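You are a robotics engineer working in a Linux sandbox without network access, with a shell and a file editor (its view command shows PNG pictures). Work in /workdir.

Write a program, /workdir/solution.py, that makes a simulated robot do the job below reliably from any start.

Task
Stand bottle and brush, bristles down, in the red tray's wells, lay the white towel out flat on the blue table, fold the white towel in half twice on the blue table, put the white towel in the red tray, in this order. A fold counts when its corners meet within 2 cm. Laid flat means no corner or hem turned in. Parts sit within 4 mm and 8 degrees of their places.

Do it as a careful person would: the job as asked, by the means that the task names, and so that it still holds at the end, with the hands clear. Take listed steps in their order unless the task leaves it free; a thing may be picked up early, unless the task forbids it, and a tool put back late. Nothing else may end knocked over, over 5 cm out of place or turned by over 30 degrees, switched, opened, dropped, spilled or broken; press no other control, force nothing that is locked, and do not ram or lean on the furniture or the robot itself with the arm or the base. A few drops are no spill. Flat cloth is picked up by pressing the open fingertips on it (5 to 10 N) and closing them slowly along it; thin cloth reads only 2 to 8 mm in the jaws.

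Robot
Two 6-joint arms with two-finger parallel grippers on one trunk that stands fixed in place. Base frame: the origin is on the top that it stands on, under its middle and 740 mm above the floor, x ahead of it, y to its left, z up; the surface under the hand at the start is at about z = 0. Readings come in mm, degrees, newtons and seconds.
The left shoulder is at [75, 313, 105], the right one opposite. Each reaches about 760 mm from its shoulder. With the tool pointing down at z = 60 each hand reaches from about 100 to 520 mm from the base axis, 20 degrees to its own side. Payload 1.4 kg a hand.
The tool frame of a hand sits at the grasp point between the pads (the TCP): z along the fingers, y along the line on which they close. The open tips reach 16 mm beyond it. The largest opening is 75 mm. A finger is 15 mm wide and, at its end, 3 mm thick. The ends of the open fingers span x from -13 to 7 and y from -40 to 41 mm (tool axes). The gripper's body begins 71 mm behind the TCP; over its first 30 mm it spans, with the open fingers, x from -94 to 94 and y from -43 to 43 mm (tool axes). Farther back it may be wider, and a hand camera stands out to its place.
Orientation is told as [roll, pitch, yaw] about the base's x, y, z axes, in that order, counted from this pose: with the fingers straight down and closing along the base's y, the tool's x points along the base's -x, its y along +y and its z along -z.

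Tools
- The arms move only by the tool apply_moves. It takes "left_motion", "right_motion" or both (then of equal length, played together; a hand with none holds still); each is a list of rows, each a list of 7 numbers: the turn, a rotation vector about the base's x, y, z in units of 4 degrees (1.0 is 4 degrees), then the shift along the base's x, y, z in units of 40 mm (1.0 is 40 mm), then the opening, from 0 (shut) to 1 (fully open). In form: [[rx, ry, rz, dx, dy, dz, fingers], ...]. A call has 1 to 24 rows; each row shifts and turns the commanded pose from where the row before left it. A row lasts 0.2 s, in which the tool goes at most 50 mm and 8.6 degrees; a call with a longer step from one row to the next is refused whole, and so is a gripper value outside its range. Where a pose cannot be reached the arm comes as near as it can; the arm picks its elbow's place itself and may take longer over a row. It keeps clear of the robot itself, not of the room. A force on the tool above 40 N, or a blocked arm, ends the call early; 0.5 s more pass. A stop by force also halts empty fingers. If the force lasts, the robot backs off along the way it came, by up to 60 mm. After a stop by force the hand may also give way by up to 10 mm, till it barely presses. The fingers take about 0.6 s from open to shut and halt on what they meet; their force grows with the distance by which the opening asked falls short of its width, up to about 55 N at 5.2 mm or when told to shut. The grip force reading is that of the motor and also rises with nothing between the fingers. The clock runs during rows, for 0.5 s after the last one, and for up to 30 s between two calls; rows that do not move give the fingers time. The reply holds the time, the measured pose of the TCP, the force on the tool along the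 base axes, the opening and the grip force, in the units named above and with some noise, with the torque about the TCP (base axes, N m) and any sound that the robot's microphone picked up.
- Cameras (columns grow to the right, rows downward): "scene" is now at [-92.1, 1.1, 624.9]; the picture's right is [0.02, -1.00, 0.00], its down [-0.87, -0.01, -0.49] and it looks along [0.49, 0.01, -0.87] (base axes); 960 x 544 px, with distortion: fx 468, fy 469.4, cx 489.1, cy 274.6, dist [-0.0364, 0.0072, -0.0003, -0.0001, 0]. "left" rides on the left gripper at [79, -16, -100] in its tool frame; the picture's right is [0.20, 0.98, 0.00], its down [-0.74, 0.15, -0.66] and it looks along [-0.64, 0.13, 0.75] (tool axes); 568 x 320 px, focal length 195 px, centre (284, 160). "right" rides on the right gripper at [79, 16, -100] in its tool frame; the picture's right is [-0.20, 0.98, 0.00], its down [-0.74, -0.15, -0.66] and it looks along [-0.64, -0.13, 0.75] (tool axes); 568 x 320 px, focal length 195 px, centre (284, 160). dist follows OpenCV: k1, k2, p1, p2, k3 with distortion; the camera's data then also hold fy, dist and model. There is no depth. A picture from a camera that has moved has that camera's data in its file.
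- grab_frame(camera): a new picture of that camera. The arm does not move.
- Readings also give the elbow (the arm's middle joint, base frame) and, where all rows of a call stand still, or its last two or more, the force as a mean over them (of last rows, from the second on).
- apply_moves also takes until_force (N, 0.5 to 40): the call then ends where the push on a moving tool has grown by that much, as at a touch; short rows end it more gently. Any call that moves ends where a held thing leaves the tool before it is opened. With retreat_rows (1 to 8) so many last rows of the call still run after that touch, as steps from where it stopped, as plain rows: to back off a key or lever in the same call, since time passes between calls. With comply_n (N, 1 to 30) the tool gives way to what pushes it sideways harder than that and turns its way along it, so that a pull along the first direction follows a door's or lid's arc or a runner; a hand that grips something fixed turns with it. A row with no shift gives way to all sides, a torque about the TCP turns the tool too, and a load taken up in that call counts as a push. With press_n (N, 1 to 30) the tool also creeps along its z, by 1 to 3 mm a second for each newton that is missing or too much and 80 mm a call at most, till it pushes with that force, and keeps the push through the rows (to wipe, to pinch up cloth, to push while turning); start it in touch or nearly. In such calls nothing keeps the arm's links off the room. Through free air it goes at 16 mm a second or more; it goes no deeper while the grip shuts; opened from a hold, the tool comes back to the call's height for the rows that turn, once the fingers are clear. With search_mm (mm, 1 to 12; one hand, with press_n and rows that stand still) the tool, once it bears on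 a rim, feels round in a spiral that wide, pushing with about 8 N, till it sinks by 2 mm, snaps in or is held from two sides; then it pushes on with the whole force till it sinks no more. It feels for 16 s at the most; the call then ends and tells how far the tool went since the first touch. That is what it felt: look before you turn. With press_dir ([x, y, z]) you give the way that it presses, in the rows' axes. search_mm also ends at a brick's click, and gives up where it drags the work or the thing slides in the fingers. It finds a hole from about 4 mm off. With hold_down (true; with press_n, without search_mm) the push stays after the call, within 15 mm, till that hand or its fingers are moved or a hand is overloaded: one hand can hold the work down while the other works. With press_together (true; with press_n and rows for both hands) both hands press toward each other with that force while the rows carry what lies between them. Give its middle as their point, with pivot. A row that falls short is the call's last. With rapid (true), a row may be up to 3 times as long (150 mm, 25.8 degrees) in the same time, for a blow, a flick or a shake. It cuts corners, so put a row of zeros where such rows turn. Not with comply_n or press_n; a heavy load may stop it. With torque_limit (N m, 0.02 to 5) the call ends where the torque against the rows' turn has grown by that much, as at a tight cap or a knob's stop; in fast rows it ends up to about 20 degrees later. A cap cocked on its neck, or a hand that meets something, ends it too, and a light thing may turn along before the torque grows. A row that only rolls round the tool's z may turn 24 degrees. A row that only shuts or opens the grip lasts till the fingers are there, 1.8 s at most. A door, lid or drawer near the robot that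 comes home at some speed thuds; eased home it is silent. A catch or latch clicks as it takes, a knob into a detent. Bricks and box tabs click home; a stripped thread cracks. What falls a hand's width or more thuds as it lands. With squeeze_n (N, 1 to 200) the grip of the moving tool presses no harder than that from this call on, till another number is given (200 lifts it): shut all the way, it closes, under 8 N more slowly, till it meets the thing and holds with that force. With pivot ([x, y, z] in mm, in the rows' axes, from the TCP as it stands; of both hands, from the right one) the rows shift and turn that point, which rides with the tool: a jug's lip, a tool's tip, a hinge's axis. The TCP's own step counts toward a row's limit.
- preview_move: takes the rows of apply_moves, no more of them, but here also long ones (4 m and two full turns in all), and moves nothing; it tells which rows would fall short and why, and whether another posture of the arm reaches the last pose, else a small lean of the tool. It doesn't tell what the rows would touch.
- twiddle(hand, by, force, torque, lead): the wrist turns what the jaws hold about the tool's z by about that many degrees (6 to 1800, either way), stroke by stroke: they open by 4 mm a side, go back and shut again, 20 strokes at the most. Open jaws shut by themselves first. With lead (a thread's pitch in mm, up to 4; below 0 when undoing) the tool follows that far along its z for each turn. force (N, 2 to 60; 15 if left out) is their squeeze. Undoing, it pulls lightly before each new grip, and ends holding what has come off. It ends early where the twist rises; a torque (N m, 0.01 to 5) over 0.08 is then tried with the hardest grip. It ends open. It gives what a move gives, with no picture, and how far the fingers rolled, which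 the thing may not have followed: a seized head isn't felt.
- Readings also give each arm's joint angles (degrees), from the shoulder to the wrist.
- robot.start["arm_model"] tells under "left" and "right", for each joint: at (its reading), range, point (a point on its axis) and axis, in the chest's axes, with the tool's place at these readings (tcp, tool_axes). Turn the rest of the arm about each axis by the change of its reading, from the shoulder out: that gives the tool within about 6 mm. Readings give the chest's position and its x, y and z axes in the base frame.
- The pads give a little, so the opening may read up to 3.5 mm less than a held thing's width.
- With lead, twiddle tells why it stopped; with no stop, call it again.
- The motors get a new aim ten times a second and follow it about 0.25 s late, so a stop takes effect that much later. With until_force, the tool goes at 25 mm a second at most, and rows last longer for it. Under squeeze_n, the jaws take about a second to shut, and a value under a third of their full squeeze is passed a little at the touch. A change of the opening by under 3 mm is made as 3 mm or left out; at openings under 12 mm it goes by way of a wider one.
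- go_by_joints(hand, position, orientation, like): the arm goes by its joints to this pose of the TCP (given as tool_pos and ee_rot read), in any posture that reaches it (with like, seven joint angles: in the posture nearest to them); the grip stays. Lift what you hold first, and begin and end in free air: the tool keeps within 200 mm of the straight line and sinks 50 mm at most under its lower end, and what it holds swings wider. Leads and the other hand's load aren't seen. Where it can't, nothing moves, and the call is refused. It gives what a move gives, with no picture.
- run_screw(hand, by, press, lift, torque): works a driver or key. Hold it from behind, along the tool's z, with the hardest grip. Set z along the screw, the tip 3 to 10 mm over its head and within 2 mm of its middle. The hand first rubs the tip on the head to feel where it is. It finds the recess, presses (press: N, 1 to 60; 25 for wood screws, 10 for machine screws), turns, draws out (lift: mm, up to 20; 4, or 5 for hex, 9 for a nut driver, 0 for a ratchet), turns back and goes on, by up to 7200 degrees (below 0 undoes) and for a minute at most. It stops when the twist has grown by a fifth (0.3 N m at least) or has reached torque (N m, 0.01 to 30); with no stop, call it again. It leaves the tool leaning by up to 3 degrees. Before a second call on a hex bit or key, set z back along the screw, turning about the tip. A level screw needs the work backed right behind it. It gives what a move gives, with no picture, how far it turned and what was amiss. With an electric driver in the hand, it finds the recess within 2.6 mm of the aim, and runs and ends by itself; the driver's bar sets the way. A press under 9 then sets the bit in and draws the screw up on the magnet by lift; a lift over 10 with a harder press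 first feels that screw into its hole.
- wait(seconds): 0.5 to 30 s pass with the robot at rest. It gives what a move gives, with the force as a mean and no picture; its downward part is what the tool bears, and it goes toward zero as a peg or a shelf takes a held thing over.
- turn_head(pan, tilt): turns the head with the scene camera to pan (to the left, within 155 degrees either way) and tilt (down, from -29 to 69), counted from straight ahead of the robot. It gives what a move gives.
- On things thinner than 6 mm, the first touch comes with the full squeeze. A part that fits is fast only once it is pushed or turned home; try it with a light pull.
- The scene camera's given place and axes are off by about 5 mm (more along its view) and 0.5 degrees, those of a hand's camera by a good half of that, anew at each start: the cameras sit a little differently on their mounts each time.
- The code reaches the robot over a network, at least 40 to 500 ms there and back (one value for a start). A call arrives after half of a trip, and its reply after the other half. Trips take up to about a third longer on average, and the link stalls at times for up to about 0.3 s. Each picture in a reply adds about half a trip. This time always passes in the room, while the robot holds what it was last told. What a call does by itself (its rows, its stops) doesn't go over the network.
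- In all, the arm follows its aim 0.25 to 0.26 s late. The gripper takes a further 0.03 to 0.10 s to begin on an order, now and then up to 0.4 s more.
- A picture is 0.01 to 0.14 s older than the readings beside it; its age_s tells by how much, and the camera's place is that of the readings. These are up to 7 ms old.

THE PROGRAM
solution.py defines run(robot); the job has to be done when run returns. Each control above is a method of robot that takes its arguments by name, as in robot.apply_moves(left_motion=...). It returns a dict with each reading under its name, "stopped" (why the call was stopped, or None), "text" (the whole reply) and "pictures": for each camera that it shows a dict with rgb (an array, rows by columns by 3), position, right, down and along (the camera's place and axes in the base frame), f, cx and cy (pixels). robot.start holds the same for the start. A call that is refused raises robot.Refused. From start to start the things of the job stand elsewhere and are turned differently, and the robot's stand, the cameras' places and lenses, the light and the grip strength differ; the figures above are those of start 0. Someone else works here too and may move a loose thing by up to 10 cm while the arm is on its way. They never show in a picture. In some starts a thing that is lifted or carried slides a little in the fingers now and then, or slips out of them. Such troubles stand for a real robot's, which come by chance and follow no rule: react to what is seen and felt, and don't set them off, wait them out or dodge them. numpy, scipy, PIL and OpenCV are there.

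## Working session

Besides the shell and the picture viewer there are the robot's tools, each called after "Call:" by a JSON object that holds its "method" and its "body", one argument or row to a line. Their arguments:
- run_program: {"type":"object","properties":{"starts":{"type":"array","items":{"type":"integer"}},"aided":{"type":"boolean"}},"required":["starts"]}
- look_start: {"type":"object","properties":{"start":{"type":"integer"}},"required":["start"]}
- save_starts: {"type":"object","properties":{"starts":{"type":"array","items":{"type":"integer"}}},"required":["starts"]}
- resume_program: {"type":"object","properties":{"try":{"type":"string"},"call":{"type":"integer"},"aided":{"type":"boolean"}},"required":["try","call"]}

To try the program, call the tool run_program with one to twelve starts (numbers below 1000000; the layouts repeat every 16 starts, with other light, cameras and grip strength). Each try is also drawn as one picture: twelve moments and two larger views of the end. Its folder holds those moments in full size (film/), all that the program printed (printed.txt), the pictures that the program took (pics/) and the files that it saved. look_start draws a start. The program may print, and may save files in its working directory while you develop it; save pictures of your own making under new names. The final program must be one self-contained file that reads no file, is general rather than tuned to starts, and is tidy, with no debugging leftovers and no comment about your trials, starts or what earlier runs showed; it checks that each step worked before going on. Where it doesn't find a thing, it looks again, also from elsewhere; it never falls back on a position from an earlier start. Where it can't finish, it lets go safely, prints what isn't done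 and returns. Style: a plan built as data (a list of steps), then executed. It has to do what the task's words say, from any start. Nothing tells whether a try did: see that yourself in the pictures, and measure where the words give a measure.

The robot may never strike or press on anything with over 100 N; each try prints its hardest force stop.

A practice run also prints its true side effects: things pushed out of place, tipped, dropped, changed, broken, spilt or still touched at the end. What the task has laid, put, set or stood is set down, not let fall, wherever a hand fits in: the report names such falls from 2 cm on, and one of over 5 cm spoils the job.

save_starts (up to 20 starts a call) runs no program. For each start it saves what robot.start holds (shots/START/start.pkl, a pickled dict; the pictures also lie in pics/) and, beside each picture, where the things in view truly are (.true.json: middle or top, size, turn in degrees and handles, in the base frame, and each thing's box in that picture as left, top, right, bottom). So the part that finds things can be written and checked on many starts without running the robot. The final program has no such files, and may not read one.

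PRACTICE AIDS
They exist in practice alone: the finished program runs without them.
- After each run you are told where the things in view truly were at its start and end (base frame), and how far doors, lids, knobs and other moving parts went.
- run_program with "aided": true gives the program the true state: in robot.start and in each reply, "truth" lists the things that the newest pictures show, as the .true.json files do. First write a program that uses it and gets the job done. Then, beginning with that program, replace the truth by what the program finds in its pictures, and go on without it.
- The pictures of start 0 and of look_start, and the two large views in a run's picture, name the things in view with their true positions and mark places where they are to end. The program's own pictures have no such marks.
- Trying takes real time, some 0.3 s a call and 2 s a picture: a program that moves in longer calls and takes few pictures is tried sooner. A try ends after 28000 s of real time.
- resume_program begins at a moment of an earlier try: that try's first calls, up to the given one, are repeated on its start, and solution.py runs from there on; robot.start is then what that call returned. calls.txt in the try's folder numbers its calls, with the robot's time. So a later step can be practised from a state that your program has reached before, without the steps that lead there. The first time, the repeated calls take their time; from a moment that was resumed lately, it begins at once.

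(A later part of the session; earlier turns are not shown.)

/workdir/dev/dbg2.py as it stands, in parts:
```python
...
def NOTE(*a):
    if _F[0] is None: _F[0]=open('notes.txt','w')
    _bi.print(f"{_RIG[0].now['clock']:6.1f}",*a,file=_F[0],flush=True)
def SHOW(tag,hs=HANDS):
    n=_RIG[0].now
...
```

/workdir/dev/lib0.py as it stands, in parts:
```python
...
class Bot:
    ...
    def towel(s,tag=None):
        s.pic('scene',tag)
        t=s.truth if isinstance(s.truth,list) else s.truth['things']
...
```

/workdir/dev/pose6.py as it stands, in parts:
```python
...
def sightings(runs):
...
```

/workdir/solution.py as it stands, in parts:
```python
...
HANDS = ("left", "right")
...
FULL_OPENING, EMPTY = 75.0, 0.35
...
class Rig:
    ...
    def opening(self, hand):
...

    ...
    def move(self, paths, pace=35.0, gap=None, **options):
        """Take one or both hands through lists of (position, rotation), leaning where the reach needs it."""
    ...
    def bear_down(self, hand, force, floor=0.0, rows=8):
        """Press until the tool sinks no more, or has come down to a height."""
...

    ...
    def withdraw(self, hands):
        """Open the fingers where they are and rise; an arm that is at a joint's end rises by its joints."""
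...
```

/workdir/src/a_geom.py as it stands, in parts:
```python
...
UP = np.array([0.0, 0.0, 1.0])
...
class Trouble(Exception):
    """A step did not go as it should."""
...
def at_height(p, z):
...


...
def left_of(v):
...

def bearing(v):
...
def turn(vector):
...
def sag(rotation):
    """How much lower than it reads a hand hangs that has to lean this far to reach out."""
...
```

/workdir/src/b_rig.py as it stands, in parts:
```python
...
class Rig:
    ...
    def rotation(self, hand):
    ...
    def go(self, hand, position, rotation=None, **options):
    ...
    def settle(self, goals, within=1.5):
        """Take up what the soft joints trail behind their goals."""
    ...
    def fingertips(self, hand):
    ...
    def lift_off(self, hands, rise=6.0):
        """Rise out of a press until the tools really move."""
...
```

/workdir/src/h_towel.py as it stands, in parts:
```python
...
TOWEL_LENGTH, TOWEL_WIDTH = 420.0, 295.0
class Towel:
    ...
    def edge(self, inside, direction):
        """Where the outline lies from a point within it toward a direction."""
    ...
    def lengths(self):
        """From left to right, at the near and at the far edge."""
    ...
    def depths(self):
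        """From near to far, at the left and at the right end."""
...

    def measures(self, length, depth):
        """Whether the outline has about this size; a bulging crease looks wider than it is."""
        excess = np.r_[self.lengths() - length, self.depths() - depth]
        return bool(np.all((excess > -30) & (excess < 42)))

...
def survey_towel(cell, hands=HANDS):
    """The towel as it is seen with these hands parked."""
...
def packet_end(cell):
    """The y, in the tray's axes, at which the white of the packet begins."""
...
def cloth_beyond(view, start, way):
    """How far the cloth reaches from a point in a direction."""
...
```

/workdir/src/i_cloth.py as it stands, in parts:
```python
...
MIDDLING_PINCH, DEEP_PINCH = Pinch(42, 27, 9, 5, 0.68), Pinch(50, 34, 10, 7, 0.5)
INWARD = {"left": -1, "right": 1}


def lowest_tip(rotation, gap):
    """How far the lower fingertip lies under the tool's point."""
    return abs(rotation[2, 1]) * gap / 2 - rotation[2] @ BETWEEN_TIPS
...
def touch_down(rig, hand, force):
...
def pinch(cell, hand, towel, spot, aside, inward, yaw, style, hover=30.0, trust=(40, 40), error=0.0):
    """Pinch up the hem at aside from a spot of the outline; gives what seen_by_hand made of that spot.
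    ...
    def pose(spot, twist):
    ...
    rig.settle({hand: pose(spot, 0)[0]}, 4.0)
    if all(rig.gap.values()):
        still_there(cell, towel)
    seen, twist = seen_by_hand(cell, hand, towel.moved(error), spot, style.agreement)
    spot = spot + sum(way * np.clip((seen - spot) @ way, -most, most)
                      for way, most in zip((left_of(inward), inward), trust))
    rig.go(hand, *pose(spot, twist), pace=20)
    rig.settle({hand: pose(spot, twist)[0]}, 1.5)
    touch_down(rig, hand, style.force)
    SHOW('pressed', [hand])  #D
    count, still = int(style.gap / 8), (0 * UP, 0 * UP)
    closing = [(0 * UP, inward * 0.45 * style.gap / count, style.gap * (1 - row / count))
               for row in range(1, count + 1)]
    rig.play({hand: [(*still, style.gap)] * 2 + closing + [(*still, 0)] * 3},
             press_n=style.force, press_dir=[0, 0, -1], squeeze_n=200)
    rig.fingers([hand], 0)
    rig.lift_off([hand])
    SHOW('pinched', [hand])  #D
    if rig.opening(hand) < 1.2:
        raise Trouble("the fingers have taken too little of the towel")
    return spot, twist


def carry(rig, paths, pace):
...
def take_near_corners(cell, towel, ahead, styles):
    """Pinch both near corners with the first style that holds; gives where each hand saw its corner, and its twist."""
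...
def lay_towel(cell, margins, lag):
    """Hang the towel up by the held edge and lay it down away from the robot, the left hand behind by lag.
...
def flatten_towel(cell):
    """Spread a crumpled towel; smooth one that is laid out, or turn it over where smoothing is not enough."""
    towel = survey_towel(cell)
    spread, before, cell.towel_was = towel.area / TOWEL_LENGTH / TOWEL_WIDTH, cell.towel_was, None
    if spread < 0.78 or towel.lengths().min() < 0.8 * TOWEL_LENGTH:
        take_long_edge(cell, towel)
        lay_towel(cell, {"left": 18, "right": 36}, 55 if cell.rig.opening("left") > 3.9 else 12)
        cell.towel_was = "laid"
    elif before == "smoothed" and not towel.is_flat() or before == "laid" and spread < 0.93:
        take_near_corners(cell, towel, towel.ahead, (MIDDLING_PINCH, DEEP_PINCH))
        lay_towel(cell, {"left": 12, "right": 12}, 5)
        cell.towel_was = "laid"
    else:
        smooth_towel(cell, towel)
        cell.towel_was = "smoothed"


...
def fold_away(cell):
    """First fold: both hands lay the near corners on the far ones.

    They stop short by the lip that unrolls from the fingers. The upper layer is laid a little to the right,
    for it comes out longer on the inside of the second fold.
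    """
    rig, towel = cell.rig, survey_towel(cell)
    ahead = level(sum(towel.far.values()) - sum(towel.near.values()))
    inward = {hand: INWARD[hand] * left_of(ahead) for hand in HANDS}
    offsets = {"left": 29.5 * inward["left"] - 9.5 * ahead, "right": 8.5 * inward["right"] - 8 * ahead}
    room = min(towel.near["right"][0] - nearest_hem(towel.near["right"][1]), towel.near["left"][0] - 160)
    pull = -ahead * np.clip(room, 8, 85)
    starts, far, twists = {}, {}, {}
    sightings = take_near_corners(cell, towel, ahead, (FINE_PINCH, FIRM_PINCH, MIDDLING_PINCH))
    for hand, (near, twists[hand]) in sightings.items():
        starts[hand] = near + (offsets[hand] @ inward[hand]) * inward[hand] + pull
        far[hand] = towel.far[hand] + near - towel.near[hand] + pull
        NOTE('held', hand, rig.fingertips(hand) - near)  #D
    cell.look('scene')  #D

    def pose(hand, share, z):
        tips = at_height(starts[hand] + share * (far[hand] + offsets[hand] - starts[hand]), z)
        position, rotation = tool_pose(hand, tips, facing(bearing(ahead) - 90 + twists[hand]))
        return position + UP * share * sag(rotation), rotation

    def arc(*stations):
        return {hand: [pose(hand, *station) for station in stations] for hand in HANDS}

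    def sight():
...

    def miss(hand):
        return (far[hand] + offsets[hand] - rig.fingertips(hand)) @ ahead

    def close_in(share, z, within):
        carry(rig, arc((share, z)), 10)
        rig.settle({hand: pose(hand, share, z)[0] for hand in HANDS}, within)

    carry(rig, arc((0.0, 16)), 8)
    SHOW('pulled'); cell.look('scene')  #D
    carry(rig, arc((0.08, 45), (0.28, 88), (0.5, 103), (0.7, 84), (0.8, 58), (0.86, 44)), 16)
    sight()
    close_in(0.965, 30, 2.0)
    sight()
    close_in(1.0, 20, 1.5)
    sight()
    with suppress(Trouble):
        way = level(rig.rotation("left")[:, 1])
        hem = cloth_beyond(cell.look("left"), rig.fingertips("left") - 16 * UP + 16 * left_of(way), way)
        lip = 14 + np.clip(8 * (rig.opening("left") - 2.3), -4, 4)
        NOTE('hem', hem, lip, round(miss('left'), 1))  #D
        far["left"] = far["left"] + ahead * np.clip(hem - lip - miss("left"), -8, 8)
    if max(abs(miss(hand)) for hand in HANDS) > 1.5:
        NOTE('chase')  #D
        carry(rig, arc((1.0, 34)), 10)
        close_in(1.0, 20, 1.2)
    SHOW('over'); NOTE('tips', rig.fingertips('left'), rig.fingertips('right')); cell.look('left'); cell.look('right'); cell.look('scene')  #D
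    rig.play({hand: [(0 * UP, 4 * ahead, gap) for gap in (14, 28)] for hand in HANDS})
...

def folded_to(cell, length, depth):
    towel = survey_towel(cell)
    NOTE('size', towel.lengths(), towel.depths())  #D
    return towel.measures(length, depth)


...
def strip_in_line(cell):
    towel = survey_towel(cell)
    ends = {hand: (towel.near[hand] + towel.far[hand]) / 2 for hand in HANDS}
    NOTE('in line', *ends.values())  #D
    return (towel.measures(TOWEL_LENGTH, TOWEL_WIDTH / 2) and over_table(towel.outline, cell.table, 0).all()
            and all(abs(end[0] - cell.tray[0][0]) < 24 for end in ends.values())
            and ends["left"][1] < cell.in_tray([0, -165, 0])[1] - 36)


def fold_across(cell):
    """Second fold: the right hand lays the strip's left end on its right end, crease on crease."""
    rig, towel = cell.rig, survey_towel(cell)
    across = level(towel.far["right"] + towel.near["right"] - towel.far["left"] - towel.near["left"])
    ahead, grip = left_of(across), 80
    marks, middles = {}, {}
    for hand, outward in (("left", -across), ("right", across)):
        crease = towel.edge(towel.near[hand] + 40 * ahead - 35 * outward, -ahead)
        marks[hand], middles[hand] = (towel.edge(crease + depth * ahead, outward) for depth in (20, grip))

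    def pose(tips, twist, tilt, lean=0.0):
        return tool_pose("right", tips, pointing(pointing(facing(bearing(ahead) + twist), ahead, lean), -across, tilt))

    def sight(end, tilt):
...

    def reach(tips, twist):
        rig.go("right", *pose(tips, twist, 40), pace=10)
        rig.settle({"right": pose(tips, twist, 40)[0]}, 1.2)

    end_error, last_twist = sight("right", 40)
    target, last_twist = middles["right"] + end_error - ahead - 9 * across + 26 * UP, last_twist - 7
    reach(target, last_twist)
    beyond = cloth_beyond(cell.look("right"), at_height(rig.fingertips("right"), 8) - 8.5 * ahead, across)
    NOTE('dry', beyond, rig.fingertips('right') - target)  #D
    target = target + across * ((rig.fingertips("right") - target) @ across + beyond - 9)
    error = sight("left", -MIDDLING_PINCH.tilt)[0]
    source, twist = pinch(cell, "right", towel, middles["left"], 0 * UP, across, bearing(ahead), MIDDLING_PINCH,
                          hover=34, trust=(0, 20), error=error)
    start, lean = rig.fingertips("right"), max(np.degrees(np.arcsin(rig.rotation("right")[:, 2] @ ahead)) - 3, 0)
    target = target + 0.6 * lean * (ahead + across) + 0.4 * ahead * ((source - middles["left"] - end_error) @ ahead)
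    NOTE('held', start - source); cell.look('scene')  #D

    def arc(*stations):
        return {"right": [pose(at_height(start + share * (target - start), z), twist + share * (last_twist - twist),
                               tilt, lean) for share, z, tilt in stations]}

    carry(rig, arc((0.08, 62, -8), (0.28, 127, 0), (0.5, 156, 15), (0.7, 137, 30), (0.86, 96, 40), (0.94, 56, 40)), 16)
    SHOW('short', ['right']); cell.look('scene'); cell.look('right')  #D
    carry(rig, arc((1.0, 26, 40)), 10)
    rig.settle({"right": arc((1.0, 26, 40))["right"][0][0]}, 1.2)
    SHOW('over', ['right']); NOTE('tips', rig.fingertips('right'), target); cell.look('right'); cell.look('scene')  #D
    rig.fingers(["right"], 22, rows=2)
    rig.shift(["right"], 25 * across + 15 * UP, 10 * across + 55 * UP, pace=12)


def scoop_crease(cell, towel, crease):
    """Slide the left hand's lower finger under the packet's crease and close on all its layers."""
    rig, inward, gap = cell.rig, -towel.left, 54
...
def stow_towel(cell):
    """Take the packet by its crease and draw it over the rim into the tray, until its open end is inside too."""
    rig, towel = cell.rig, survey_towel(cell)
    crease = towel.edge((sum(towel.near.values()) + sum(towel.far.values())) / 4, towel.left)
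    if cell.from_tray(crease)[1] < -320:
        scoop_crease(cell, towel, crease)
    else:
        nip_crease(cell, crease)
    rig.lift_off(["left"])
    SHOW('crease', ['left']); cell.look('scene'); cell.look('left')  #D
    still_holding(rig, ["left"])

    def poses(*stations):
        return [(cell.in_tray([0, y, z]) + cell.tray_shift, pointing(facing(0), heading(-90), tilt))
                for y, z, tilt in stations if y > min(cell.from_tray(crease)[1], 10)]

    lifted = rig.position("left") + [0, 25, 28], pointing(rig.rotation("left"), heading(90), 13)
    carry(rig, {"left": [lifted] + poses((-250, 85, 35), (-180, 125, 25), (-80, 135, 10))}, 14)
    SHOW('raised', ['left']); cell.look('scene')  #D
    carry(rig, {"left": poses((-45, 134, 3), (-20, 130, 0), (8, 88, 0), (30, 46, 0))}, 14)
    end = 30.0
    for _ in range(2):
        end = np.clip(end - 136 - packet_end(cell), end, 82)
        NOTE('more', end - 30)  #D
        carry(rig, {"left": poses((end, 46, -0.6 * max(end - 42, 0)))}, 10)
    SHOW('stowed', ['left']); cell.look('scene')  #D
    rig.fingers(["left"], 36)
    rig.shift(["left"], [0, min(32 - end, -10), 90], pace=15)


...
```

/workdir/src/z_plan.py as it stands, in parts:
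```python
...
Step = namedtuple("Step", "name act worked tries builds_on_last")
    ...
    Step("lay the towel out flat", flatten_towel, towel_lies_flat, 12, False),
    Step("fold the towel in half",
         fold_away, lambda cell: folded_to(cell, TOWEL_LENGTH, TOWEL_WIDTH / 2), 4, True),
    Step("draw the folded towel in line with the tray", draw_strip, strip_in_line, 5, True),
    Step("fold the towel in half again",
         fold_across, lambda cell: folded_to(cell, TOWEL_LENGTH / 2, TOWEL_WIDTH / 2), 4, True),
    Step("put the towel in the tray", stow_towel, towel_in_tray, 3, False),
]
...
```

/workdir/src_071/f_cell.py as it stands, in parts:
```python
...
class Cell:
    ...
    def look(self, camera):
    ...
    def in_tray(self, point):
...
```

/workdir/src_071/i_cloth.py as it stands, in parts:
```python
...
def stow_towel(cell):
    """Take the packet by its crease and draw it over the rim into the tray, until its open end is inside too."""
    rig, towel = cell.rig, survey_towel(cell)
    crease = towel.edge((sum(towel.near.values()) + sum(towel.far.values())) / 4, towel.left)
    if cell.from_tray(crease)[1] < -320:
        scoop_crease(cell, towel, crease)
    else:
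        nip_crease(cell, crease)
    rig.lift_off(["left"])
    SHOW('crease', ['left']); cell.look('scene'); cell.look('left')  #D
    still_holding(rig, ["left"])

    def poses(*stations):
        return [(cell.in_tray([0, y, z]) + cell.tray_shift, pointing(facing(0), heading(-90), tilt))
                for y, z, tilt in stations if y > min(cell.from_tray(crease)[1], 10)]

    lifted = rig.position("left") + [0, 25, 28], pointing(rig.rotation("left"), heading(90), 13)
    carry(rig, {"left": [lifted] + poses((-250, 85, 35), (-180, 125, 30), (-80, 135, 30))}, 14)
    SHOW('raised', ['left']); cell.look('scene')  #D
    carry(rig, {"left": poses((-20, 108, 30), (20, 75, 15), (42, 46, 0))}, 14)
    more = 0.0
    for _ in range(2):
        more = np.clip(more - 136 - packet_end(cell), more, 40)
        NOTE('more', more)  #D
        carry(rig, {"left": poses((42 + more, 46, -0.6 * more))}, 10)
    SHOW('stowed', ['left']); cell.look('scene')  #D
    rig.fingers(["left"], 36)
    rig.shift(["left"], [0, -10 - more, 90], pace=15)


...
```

```bash
cd /workdir && cp -r src src_079 && python3 - <<'E'
import re
p='src/i_cloth.py'; s=open(p).read()
def rep(a,b,n=1):
    global s
    assert s.count(a)==n,(a,s.count(a)); s=s.replace(a,b)
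# stow path A
rep("(-180, 125, 25), (-80, 135, 10))}, 14)","(-180, 125, 30), (-80, 135, 30))}, 14)")
rep('''poses((-45, 134, 3), (-20, 130, 0), (8, 88, 0), (30, 46, 0))}, 14)
    end = 30.0
    for _ in range(2):
        end = np.clip(end - 136 - packet_end(cell), end, 82)
        NOTE('more', end - 30)  #D
        carry(rig, {"left": poses((end, 46, -0.6 * max(end - 42, 0)))}, 10)
''','''poses((-20, 112, 30), (20, 77, 15), (42, 46, 0))}, 14)
    more = 0.0
    for _ in range(2):
        more = np.clip(more - 136 - packet_end(cell), more, 40)
        NOTE('more', more)  #D
        carry(rig, {"left": poses((42 + more, 46, -0.6 * more))}, 10)
''')
rep("[0, min(32 - end, -10), 90]","[0, -10 - more, 90]")
rep("crease = towel.edge((sum(towel.near.values()) + sum(towel.far.values())) / 4, towel.left)",
    "crease = towel.edge((sum(towel.near.values()) + sum(towel.far.values())) / 4 + 15 * towel.ahead, towel.left)")
rep("cell.in_tray([0, y, z]) + cell.tray_shift, pointing","cell.in_tray([15, y, z]) + cell.tray_shift, pointing")
# F1
rep('"left": 29.5 * inward["left"] - 9.5 * ahead','"left": 24.5 * inward["left"] - 11.5 * ahead')
rep("return position + UP * share * sag(rotation), rotation","return position + share * sag(rotation) * (UP - 0.65 * left_of(ahead)), rotation")
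rep("lip = 14 + np.clip","lip = 17 + np.clip")
# pinch: pressed view
rep('''    touch_down(rig, hand, style.force)
    SHOW('pressed', [hand])  #D
''','''    touch_down(rig, hand, style.force)
    SHOW('pressed', [hand])  #D
    grip = Grip(spot, twist, rig.fingertips(hand), cell.look(hand))
''')
rep('''        raise Trouble("the fingers have taken too little of the towel")
    return spot, twist
''','''        raise Trouble("the fingers have taken too little of the towel")
    return grip
''')
rep('''INWARD = {"left": -1, "right": 1}
''','''INWARD = {"left": -1, "right": 1}

# Where the hand saw the spot and how it had to turn; its fingertips and its picture as they pressed on the cloth.
Grip = namedtuple("Grip", "spot twist tips view")
''')
rep("for hand, (near, twists[hand]) in sightings.items():","for hand, (near, twists[hand], _, _) in sightings.items():")
a=s.index('    def reach(tips, twist):'); b=s.index('    def arc(*stations):\n        return {"right"')
s=s[:a]+'''    def reach(tips, twist):
        rig.go("right", *pose(tips, twist, 40), pace=10)
        rig.settle({"right": pose(tips, twist, 40)[0]}, 1.2)

    def margins(view, tips, twist, outward, aside):
        """How far the crease lies behind the fingertips, and the strip's end beside them."""
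        back, outward = (turn(UP * twist) @ way for way in (-ahead, outward))
        return (55 + cloth_beyond(view, tips + 55 * back - aside * outward, back),
                cloth_beyond(view, tips + 16 * back, outward))

    end_error, last_twist = sight("right", 40)
    trial = middles["right"] + end_error - 14 * ahead - 24 * across
    reach(trial + 30 * UP, last_twist - 7)
    touch_down(rig, "right", 4)
    top = rig.fingertips("right")[2]
    SHOW('touch', ['right']); NOTE('touch margins', rig.fingertips('right'), *margins(cell.look("right"), rig.fingertips("right"), last_twist, across, 10))  #D
    rig.lift_off(["right"])
    reach(trial + (top + 15) * UP, last_twist - 7)
    behind, beyond = margins(cell.look("right"), at_height(rig.fingertips("right"), top), last_twist, across, 10)
    target = rig.fingertips("right") - behind * ahead + (beyond - 9) * across
    NOTE('dry', beyond, behind, rig.fingertips('right'), middles['right'], end_error)  #D

    error = sight("left", -MIDDLING_PINCH.tilt)[0]
    _, twist, pressed, view = pinch(cell, "right", towel, middles["left"], 0 * UP, across, bearing(ahead),
                                    MIDDLING_PINCH, hover=34, trust=(0, 20), error=error)
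    behind, beyond = margins(view, pressed, twist, -across, 30)
    start, last_twist = rig.fingertips("right"), last_twist - 7
    lean = max(np.degrees(np.arcsin(rig.rotation("right")[:, 2] @ ahead)) - 3, 0)
    target = at_height(target + (behind - 2) * ahead + 0.6 * lean * (ahead + across), top + 15)
    NOTE('held', start - pressed, behind, beyond, lean, middles['left'], error, pressed); cell.look('scene')  #D

'''+s[b:]
rep("ahead, grip = left_of(across), 80","ahead, grip = left_of(across), 76")
rep('''    carry(rig, arc((1.0, 26, 40)), 10)
    rig.settle({"right": arc((1.0, 26, 40))["right"][0][0]}, 1.2)''','''    carry(rig, arc((1.0, target[2], 40)), 10)
    rig.settle({"right": arc((1.0, target[2], 40))["right"][0][0]}, 1.2)''')
open(p,'w').write(s)
E
sed -n '/^def fold_across/,/^def scoop/p' src/i_cloth.py
```

```text
def fold_across(cell):
    """Second fold: the right hand lays the strip's left end on its right end, crease on crease."""
    rig, towel = cell.rig, survey_towel(cell)
    across = level(towel.far["right"] + towel.near["right"] - towel.far["left"] - towel.near["left"])
    ahead, grip = left_of(across), 76
    marks, middles = {}, {}
    for hand, outward in (("left", -across), ("right", across)):
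        crease = towel.edge(towel.near[hand] + 40 * ahead - 35 * outward, -ahead)
        marks[hand], middles[hand] = (towel.edge(crease + depth * ahead, outward) for depth in (20, grip))

    def pose(tips, twist, tilt, lean=0.0):
        return tool_pose("right", tips, pointing(pointing(facing(bearing(ahead) + twist), ahead, lean), -across, tilt))

    def sight(end, tilt):
        rig.travel({"right": pose(marks[end] + 10 * ahead + 36 * UP, 0, tilt)}, gap=12)
        seen, twist = seen_by_hand(cell, "right", towel, marks[end])
        return seen - marks[end], twist

    def reach(tips, twist):
        rig.go("right", *pose(tips, twist, 40), pace=10)
        rig.settle({"right": pose(tips, twist, 40)[0]}, 1.2)

    def margins(view, tips, twist, outward, aside):
        """How far the crease lies behind the fingertips, and the strip's end beside them."""
        back, outward = (turn(UP * twist) @ way for way in (-ahead, outward))
        return (55 + cloth_beyond(view, tips + 55 * back - aside * outward, back),
                cloth_beyond(view, tips + 16 * back, outward))

    end_error, last_twist = sight("right", 40)
    trial = middles["right"] + end_error - 14 * ahead - 24 * across
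    reach(trial + 30 * UP, last_twist - 7)
    touch_down(rig, "right", 4)
    top = rig.fingertips("right")[2]
    SHOW('touch', ['right']); NOTE('touch margins', rig.fingertips('right'), *margins(cell.look("right"), rig.fingertips("right"), last_twist, across, 10))  #D
    rig.lift_off(["right"])
    reach(trial + (top + 15) * UP, last_twist - 7)
    behind, beyond = margins(cell.look("right"), at_height(rig.fingertips("right"), top), last_twist, across, 10)
    target = rig.fingertips("right") - behind * ahead + (beyond - 9) * across
    NOTE('dry', beyond, behind, rig.fingertips('right'), middles['right'], end_error)  #D

    error = sight("left", -MIDDLING_PINCH.tilt)[0]
    _, twist, pressed, view = pinch(cell, "right", towel, middles["left"], 0 * UP, across, bearing(ahead),
                                    MIDDLING_PINCH, hover=34, trust=(0, 20), error=error)
    behind, beyond = margins(view, pressed, twist, -across, 30)
    start, last_twist = rig.fingertips("right"), last_twist - 7
    lean = max(np.degrees(np.arcsin(rig.rotation("right")[:, 2] @ ahead)) - 3, 0)
    target = at_height(target + (behind - 2) * ahead + 0.6 * lean * (ahead + across), top + 15)
    NOTE('held', start - pressed, behind, beyond, lean, middles['left'], error, pressed); cell.look('scene')  #D

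    def arc(*stations):
        return {"right": [pose(at_height(start + share * (target - start), z), twist + share * (last_twist - twist),
                               tilt, lean) for share, z, tilt in stations]}

    carry(rig, arc((0.08, 62, -8), (0.28, 127, 0), (0.5, 156, 15), (0.7, 137, 30), (0.86, 96, 40), (0.94, 56, 40)), 16)
    SHOW('short', ['right']); cell.look('scene'); cell.look('right')  #D
    carry(rig, arc((1.0, target[2], 40)), 10)
    rig.settle({"right": arc((1.0, target[2], 40))["right"][0][0]}, 1.2)
    SHOW('over', ['right']); NOTE('tips', rig.fingertips('right'), target); cell.look('right'); cell.look('scene')  #D
    rig.fingers(["right"], 22, rows=2)
    rig.shift(["right"], 25 * across + 15 * UP, 10 * across + 55 * UP, pace=12)


def scoop_crease(cell, towel, crease):
```

```bash
cd /workdir && python3 - <<'E'
import glob,re,numpy as np
F1=[];F2=[];IL=[]
for d in sorted(glob.glob('runs/0[4-7]*_start*')):
    try: N=open(d+'/notes.txt').read().split('\n')
    except: continue
    chk=None
    for l in N:
        if 'CHECK' in l: chk=l
        if 'STEP' in l: chk=None
        if ' size ' in l and chk:
            v=[float(x) for x in re.findall(r'[\d.]+',l.split('size')[1])]
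            (F2 if 'again' in chk else F1 if 'fold the' in chk else IL).append((d[5:],v)); chk=None
for n,F,ref in (('F1',F1,[420,420,147.5,147.5]),('F2',F2,[210,210,147.5,147.5])):
    A=np.array([v for _,v in F])-ref; print(n,len(A)); print(np.percentile(A,[0,2,10,50,90,98,100],axis=0).round())
    for (d,v),a in zip(F,A):
        if abs(a[:2]).max()>20 or a[2:].max()>11 or a[2:].min()<-18: print('  ',d,a.round())
E
cat dev/flatev.py; python3 dev/flatev.py 2>&1 | tail -50
```

```text
F1 42
[[ -7. -12. -21.  -8.]
 [ -6. -10. -16.  -8.]
 [ -4.  -8.  -9.  -5.]
 [  3.   3.  -1.  -0.]
 [ 10.  12.   6.   6.]
 [ 12.  16. 148. 151.]
 [ 12.  17. 149. 154.]]
   071_start146 [ -6.  -8. 148. 147.]
   071_start146 [ -4.  -6. 144. 150.]
   079_start164 [-1. -5. 26. 22.]
   079_start166 [ -7.  10. -21.  -3.]
   079_start175 [ -6.   4. 149. 154.]
F2 39
[[-18.  -7.  -8. -19.]
 [-17.  -7.  -7. -16.]
 [ -8.  -4.  -3. -12.]
 [  2.   2.   7.  -6.]
 [  8.   9.  17.   0.]
 [ 13.  12.  27.  12.]
 [ 13.  13.  54.  21.]]
   051_start207 [ 5. -7. 17. -4.]
   071_start143 [  3.  -4.  17. -10.]
   071_start147 [ 4.  3. 14. -4.]
   073_start154 [13. -1. 18.  3.]
   073_start155 [  5.   8.   1. -19.]
   073_start158 [ 0. -1. 14. -4.]
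   073_start159 [-14.  -2.  16.   1.]
   073_start163 [-4.  9. 19. -4.]
   079_start164 [-8. -7. 54. 21.]
   079_start175 [-1. -3. 12. -5.]
exec(open('/workdir/dev/off.py').read())
import re,ast
NOTE=lambda *a:None
def blunt(t):
    out=[]
    for way in (1,-1):
        for side in (1,-1):
            d=way*t.ahead+side*t.left; i=int(np.argmax(t.outline@d)); run=lambda s:np.take(t.outline,i+s,0,mode='wrap')[...,:2]
            (a,b),(c,e)=((run(w*50),run(w*130)) for w in (1,-1))
            s=np.linalg.lstsq(np.c_[a-b,e-c],c-a,rcond=None)[0][0]
            out.append((a+s*(a-b)-run(0))@level(d)[:2])
    return np.array(out)
for d in sorted(glob.glob('/workdir/runs/0[4-7]*_start*')):
    try: N=open(d+'/notes.txt').read().split('\n'); L=logged(d)
    except Exception: continue
    table=None
    for i,l in enumerate(N):
        if ' flat [' in l and ' look ' in N[i-1] and '[[' in N[i-1]:
            tag=N[i-1].split()[2]; p,n,t=L[tag+'_scene']; v=View(p)
            if table is None:
                k=[k for k in L if 'scene' in k][0]; table=find_table(View(L[k][0]))
            if table is None: continue
            arms=[q for h in HANDS for q in np.linspace(ARM_FOOT[h]+105*UP,n[h+'_elbow'],20)]
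            T=find_towel(v,table,arms)
            if T is None: continue
            c=np.array(ast.literal_eval(re.search(r'(\[\[.*\]\])',N[i-1]).group(1)),float); top=N[i-1].split('top')[1].split()
            sides=[round(np.hypot(*(c[k]-c[(k+1)%4])[:2])) for k in range(4)]
            if T.area/420/295>.93: print(d[-12:],tag,'flat' if T.is_flat() else '----',round(T.area/420/295,3),'ptp',round(np.ptp(T.lengths())),round(np.ptp(T.depths())),'blunt',np.round(blunt(T)).astype(int),'| z',c[:,2].astype(int),'top',top[0],top[2],sides)
071_start146 033 flat 0.991 ptp 1 5 blunt [6 2 2 5] | z [3 4 4 3] top 6.0 1.0 [298, 419, 295, 420]
071_start146 038 flat 0.993 ptp 1 6 blunt [ 6  1 -1  4] | z [3 4 4 7] top 7.0 1.0 [298, 420, 297, 419]
071_start147 023 flat 0.96 ptp 9 5 blunt [ 1 -2  1  5] | z [3 5 3 3] top 7.0 0.99 [293, 410, 293, 421]
071_start148 029 ---- 0.966 ptp 8 76 blunt [8 1 3 1] | z [3 5 5 8] top 25.0 0.97 [298, 420, 209, 347]
071_start148 032 ---- 0.976 ptp 8 80 blunt [4 7 0 0] | z [3 6 6 8] top 25.0 0.97 [297, 417, 217, 354]
071_start148 037 flat 1.013 ptp 3 1 blunt [ 3 -7 -1  3] | z [4 9 4 3] top 9.0 1.0 [297, 416, 298, 422]
071_start148 040 flat 1.016 ptp 3 0 blunt [ 2 -4  1  5] | z [4 9 4 3] top 9.0 1.0 [298, 419, 298, 422]
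071_start149 024 flat 0.982 ptp 10 1 blunt [ 3  3 -2  4] | z [3 5 3 3] top 8.0 1.0 [294, 412, 296, 422]
071_start150 021 flat 0.98 ptp 12 0 blunt [ 0 -3 -1  3] | z [3 3 4 3] top 10.0 0.99 [294, 407, 294, 421]
071_start151 018 flat 1.009 ptp 5 0 blunt [ 0  5 -1  3] | z [3 3 3 3] top 7.0 1.0 [298, 413, 298, 422]
073_start152 018 ---- 0.951 ptp 10 40 blunt [11  1 -7  3] | z [3 3 3 3] top 30.0 0.94 [297, 415, 259, 406]
073_start152 021 flat 1.011 ptp 21 2 blunt [ 2 -1 -3  6] | z [3 3 3 3] top 7.0 1.0 [298, 421, 296, 401]
073_start153 023 flat 1.007 ptp 10 2 blunt [ 1 -1  0  5] | z [3 4 4 3] top 7.0 1.0 [296, 411, 295, 422]
073_start154 026 ---- 0.999 ptp 4 30 blunt [  1   6   4 -11] | z [ 6  3  6 12] top 21.0 0.99 [237, 410, 295, 414]
073_start154 029 ---- 0.999 ptp 1 31 blunt [ -2   8   5 -11] | z [ 6  3  6 12] top 22.0 0.99 [236, 410, 296, 418]
073_start154 034 flat 1.025 ptp 11 7 blunt [ 1  5 -1  7] | z [3 2 4 3] top 9.0 1.0 [297, 413, 297, 419]
073_start154 037 flat 1.034 ptp 2 1 blunt [2 1 1 4] | z [3 3 3 3] top 8.0 1.0 [297, 418, 298, 420]
073_start155 022 ---- 0.956 ptp 13 4 blunt [4 2 1 4] | z [3 3 7 3] top 10.0 1.0 [300, 406, 292, 421]
073_start155 025 flat 0.976 ptp 3 1 blunt [1 2 0 6] | z [3 3 6 3] top 10.0 1.0 [300, 416, 298, 421]
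073_start156 019 flat 1.001 ptp 11 1 blunt [ 2  5 -2  3] | z [3 3 3 3] top 10.0 1.0 [296, 412, 293, 421]
073_start157 020 flat 0.995 ptp 11 2 blunt [2 4 1 5] | z [ 3  3 11  3] top 11.0 1.0 [297, 411, 294, 421]
073_start158 021 flat 0.985 ptp 9 5 blunt [ 4  1 -2  6] | z [3 5 5 3] top 8.0 1.0 [298, 411, 291, 421]
073_start159 020 flat 0.97 ptp 11 7 blunt [8 3 0 3] | z [3 3 3 3] top 14.0 1.0 [286, 407, 294, 422]
073_start159 023 flat 0.999 ptp 1 0 blunt [ 7 -1  2  2] | z [3 3 3 3] top 12.0 1.0 [297, 418, 296, 421]
073_start160 021 ---- 0.955 ptp 6 5 blunt [ 2  1 -1  8] | z [3 4 4 3] top 10.0 1.0 [290, 411, 298, 422]
073_start160 024 flat 0.958 ptp 5 3 blunt [4 0 0 4] | z [3 3 4 3] top 8.0 1.0 [297, 417, 293, 422]
073_start161 027 flat 0.964 ptp 9 6 blunt [1 0 1 4] | z [3 3 5 3] top 13.0 0.99 [295, 410, 287, 422]
073_start162 025 flat 0.958 ptp 14 4 blunt [4 4 0 4] | z [3 3 4 3] top 8.0 1.0 [292, 408, 297, 422]
073_start163 022 flat 1.007 ptp 11 3 blunt [4 2 1 2] | z [3 3 7 3] top 7.0 1.0 [294, 414, 293, 422]
079_start164 023 flat 0.971 ptp 18 3 blunt [4 5 0 3] | z [3 3 4 3] top 8.0 1.0 [298, 405, 292, 422]
079_start164 026 flat 1.0 ptp 1 1 blunt [2 6 1 4] | z [3 3 4 3] top 7.0 1.0 [299, 419, 297, 421]
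079_start165 021 flat 0.981 ptp 11 3 blunt [ 4 -2 -1  3] | z [3 6 4 3] top 9.0 1.0 [292, 409, 296, 422]
079_start165 024 flat 0.999 ptp 1 1 blunt [ 2 -1  3  3] | z [3 6 4 3] top 9.0 1.0 [297, 418, 297, 421]
079_start166 021 flat 0.964 ptp 4 3 blunt [6 1 0 3] | z [3 5 5 3] top 8.0 1.0 [295, 415, 298, 422]
079_start167 022 flat 0.988 ptp 5 2 blunt [ 1  2 -1  4] | z [3 3 3 3] top 6.0 1.0 [296, 416, 298, 420]
079_start168 020 ---- 0.969 ptp 3 52 blunt [-3  5 -7  5] | z [3 3 3 3] top 22.0 0.99 [298, 414, 225, 406]
079_start168 023 ---- 0.979 ptp 9 45 blunt [ 3 -1 -5  6] | z [3 3 3 3] top 22.0 0.99 [299, 421, 233, 407]
079_start168 028 flat 1.007 ptp 3 10 blunt [ 6  3  0 -2] | z [10  4  3  2] top 11.0 1.0 [297, 421, 295, 412]
079_start168 031 flat 1.017 ptp 3 2 blunt [ 3  4 -1  0] | z [9 4 3 4] top 11.0 1.0 [297, 419, 298, 420]
079_start169 023 flat 1.004 ptp 7 3 blunt [ 4  0 -1  4] | z [3 3 3 3] top 9.0 1.0 [297, 414, 296, 422]
079_start170 021 ---- 0.954 ptp 7 6 blunt [ 1 -2  2  3] | z [3 4 3 3] top 9.0 0.99 [289, 411, 293, 421]
079_start170 024 flat 0.982 ptp 2 1 blunt [ 4 -4  3  4] | z [3 4 3 3] top 8.0 1.0 [295, 420, 299, 422]
079_start171 022 ---- 0.953 ptp 9 17 blunt [ 0  1 -3  4] | z [3 4 3 3] top 20.0 0.98 [298, 409, 279, 419]
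079_start171 025 flat 0.992 ptp 0 1 blunt [ 1  1 -1  5] | z [3 4 3 3] top 8.0 1.0 [298, 421, 297, 420]
079_start172 021 flat 0.969 ptp 7 0 blunt [-1 -1  1  1] | z [3 3 3 3] top 9.0 1.0 [296, 413, 296, 422]
079_start173 026 flat 1.011 ptp 10 9 blunt [ 2 -2 -1  4] | z [3 7 3 3] top 13.0 0.99 [296, 409, 290, 423]
079_start174 021 flat 0.993 ptp 13 6 blunt [2 2 0 5] | z [3 3 3 3] top 8.0 1.0 [296, 408, 291, 421]
079_start175 021 flat 0.997 ptp 9 4 blunt [1 0 0 4] | z [3 4 3 3] top 10.0 1.0 [296, 409, 291, 422]
079_start175 027 flat 1.014 ptp 9 5 blunt [4 2 3 3] | z [4 4 3 7] top 8.0 1.0 [298, 422, 297, 411]
079_start175 030 flat 1.022 ptp 3 2 blunt [2 2 4 2] | z [3 4 4 7] top 9.0 1.0 [298, 417, 297, 420]
```

```bash
cd /workdir && python3 - <<'E'
p='src/i_cloth.py'; s=open(p).read()
def rep(a,b,n=1):
    global s
    assert s.count(a)==n,(a,s.count(a)); s=s.replace(a,b)
rep('''    touch_down(rig, "right", 4)
    top =''','''    rig.bear_down("right", 3)
    top =''')
rep('rig.fingertips("right"), last_twist, across, 10))','rig.fingertips("right"), last_twist, across, 20))')
rep('top), last_twist, across, 10)','top), last_twist, across, 20)')
rep('twist, -across, 30)','twist, -across, 38)')
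rep('''    carry(rig, arc((0.0, 16)), 8)
    SHOW('pulled'); cell.look('scene')  #D
    carry(rig, arc((0.08, 45), (0.28, 88), (0.5, 103), (0.7, 84), (0.8, 58), (0.86, 44)), 16)
''','''    def take_back(hand):
        done = (rig.fingertips(hand) - starts[hand]) @ ahead / TOWEL_WIDTH
        rig.move({hand: [pose(hand, share, z) for share, z in stations[::-1] if share <= max(done, 0)]}, pace=16)

    stations = (0.0, 16), (0.08, 45), (0.28, 88), (0.5, 103), (0.7, 84), (0.8, 58), (0.86, 44)
    carry(rig, arc(stations[0]), 8)
    SHOW('pulled'); cell.look('scene')  #D
    try:
        carry(rig, arc(*stations[1:]), 16)
    except Trouble:
        for hand in sorted(HANDS, key=rig.opening):
            take_back(hand) if rig.opening(hand) > EMPTY else rig.withdraw([hand])
        raise
''')
rep('''def folded_to(cell, length, depth):
    towel = survey_towel(cell)
    NOTE('size', towel.lengths(), towel.depths())  #D
    return towel.measures(length, depth)
''','''def folded_once(cell):
    towel = survey_towel(cell)
    NOTE('size', towel.lengths(), towel.depths())  #D
    return towel.measures(TOWEL_LENGTH, TOWEL_WIDTH / 2, 18)


def folded_twice(cell):
    towel = survey_towel(cell)
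    NOTE('size', towel.lengths(), towel.depths())  #D
    return towel.measures(TOWEL_LENGTH / 2, TOWEL_WIDTH / 2, 38)
''')
rep("towel.measures(TOWEL_LENGTH, TOWEL_WIDTH / 2) and over_table","towel.measures(TOWEL_LENGTH, TOWEL_WIDTH / 2, 30) and over_table")
rep('''    if spread < 0.78 or towel.lengths().min() < 0.8 * TOWEL_LENGTH:
''','''    lengths = towel.lengths() / TOWEL_LENGTH
    laid_out = spread > 0.78 and lengths.min() > 0.8 or spread > 0.68 and lengths[1] > 0.93
    if not laid_out:
''')
rep('''before == "laid" and spread < 0.93:
        take_near_corners(cell, towel, towel.ahead, (MIDDLING_PINCH, DEEP_PINCH))
        lay_towel(cell, {"left": 12, "right": 12}, 5)
''','''before != "smoothed" and spread < 0.93:
        take_near_corners(cell, towel, towel.ahead, (MIDDLING_PINCH, DEEP_PINCH))
        lay_towel(cell, dict.fromkeys(HANDS, max(12, TOWEL_LENGTH * (1 - lengths[0]) / 2)), 5)
''')
open(p,'w').write(s)
p='src/h_towel.py'; s=open(p).read()
rep('''    def measures(self, length, depth):
        """Whether the outline has about this size; a bulging crease looks wider than it is."""''','''    def measures(self, length, depth, bulge):
        """Whether the outline has about this size; a crease makes it look larger by up to its bulge."""''')
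rep("(excess < 42)","(excess < bulge)")
open(p,'w').write(s)
p='src/z_plan.py'; s=open(p).read()
rep('''    Step("fold the towel in half",
         fold_away, lambda cell: folded_to(cell, TOWEL_LENGTH, TOWEL_WIDTH / 2), 4, True),
''','''    Step("fold the towel in half", fold_away, folded_once, 4, True),
''')
rep('''    Step("fold the towel in half again",
         fold_across, lambda cell: folded_to(cell, TOWEL_LENGTH / 2, TOWEL_WIDTH / 2), 4, True),
''','''    Step("fold the towel in half again", fold_across, folded_twice, 4, True),
''')
open(p,'w').write(s)
E
cat dev/mk.sh; bash dev/mk2.sh p4; grep -n "touch margins" solution.py | cut -c1-100
```

```text
#!/bin/bash
cd /workdir; cat src/[a-z]_*.py dev/dbg2.py dev/$1.py > solution.py; python3 -m pyflakes solution.py 2>/dev/null | head; python3 -c "import ast;ast.parse(open('solution.py').read())"; date
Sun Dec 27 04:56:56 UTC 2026
1475:    SHOW('touch', ['right']); NOTE('touch margins', rig.fingertips('right'), *margins(cell.look
```

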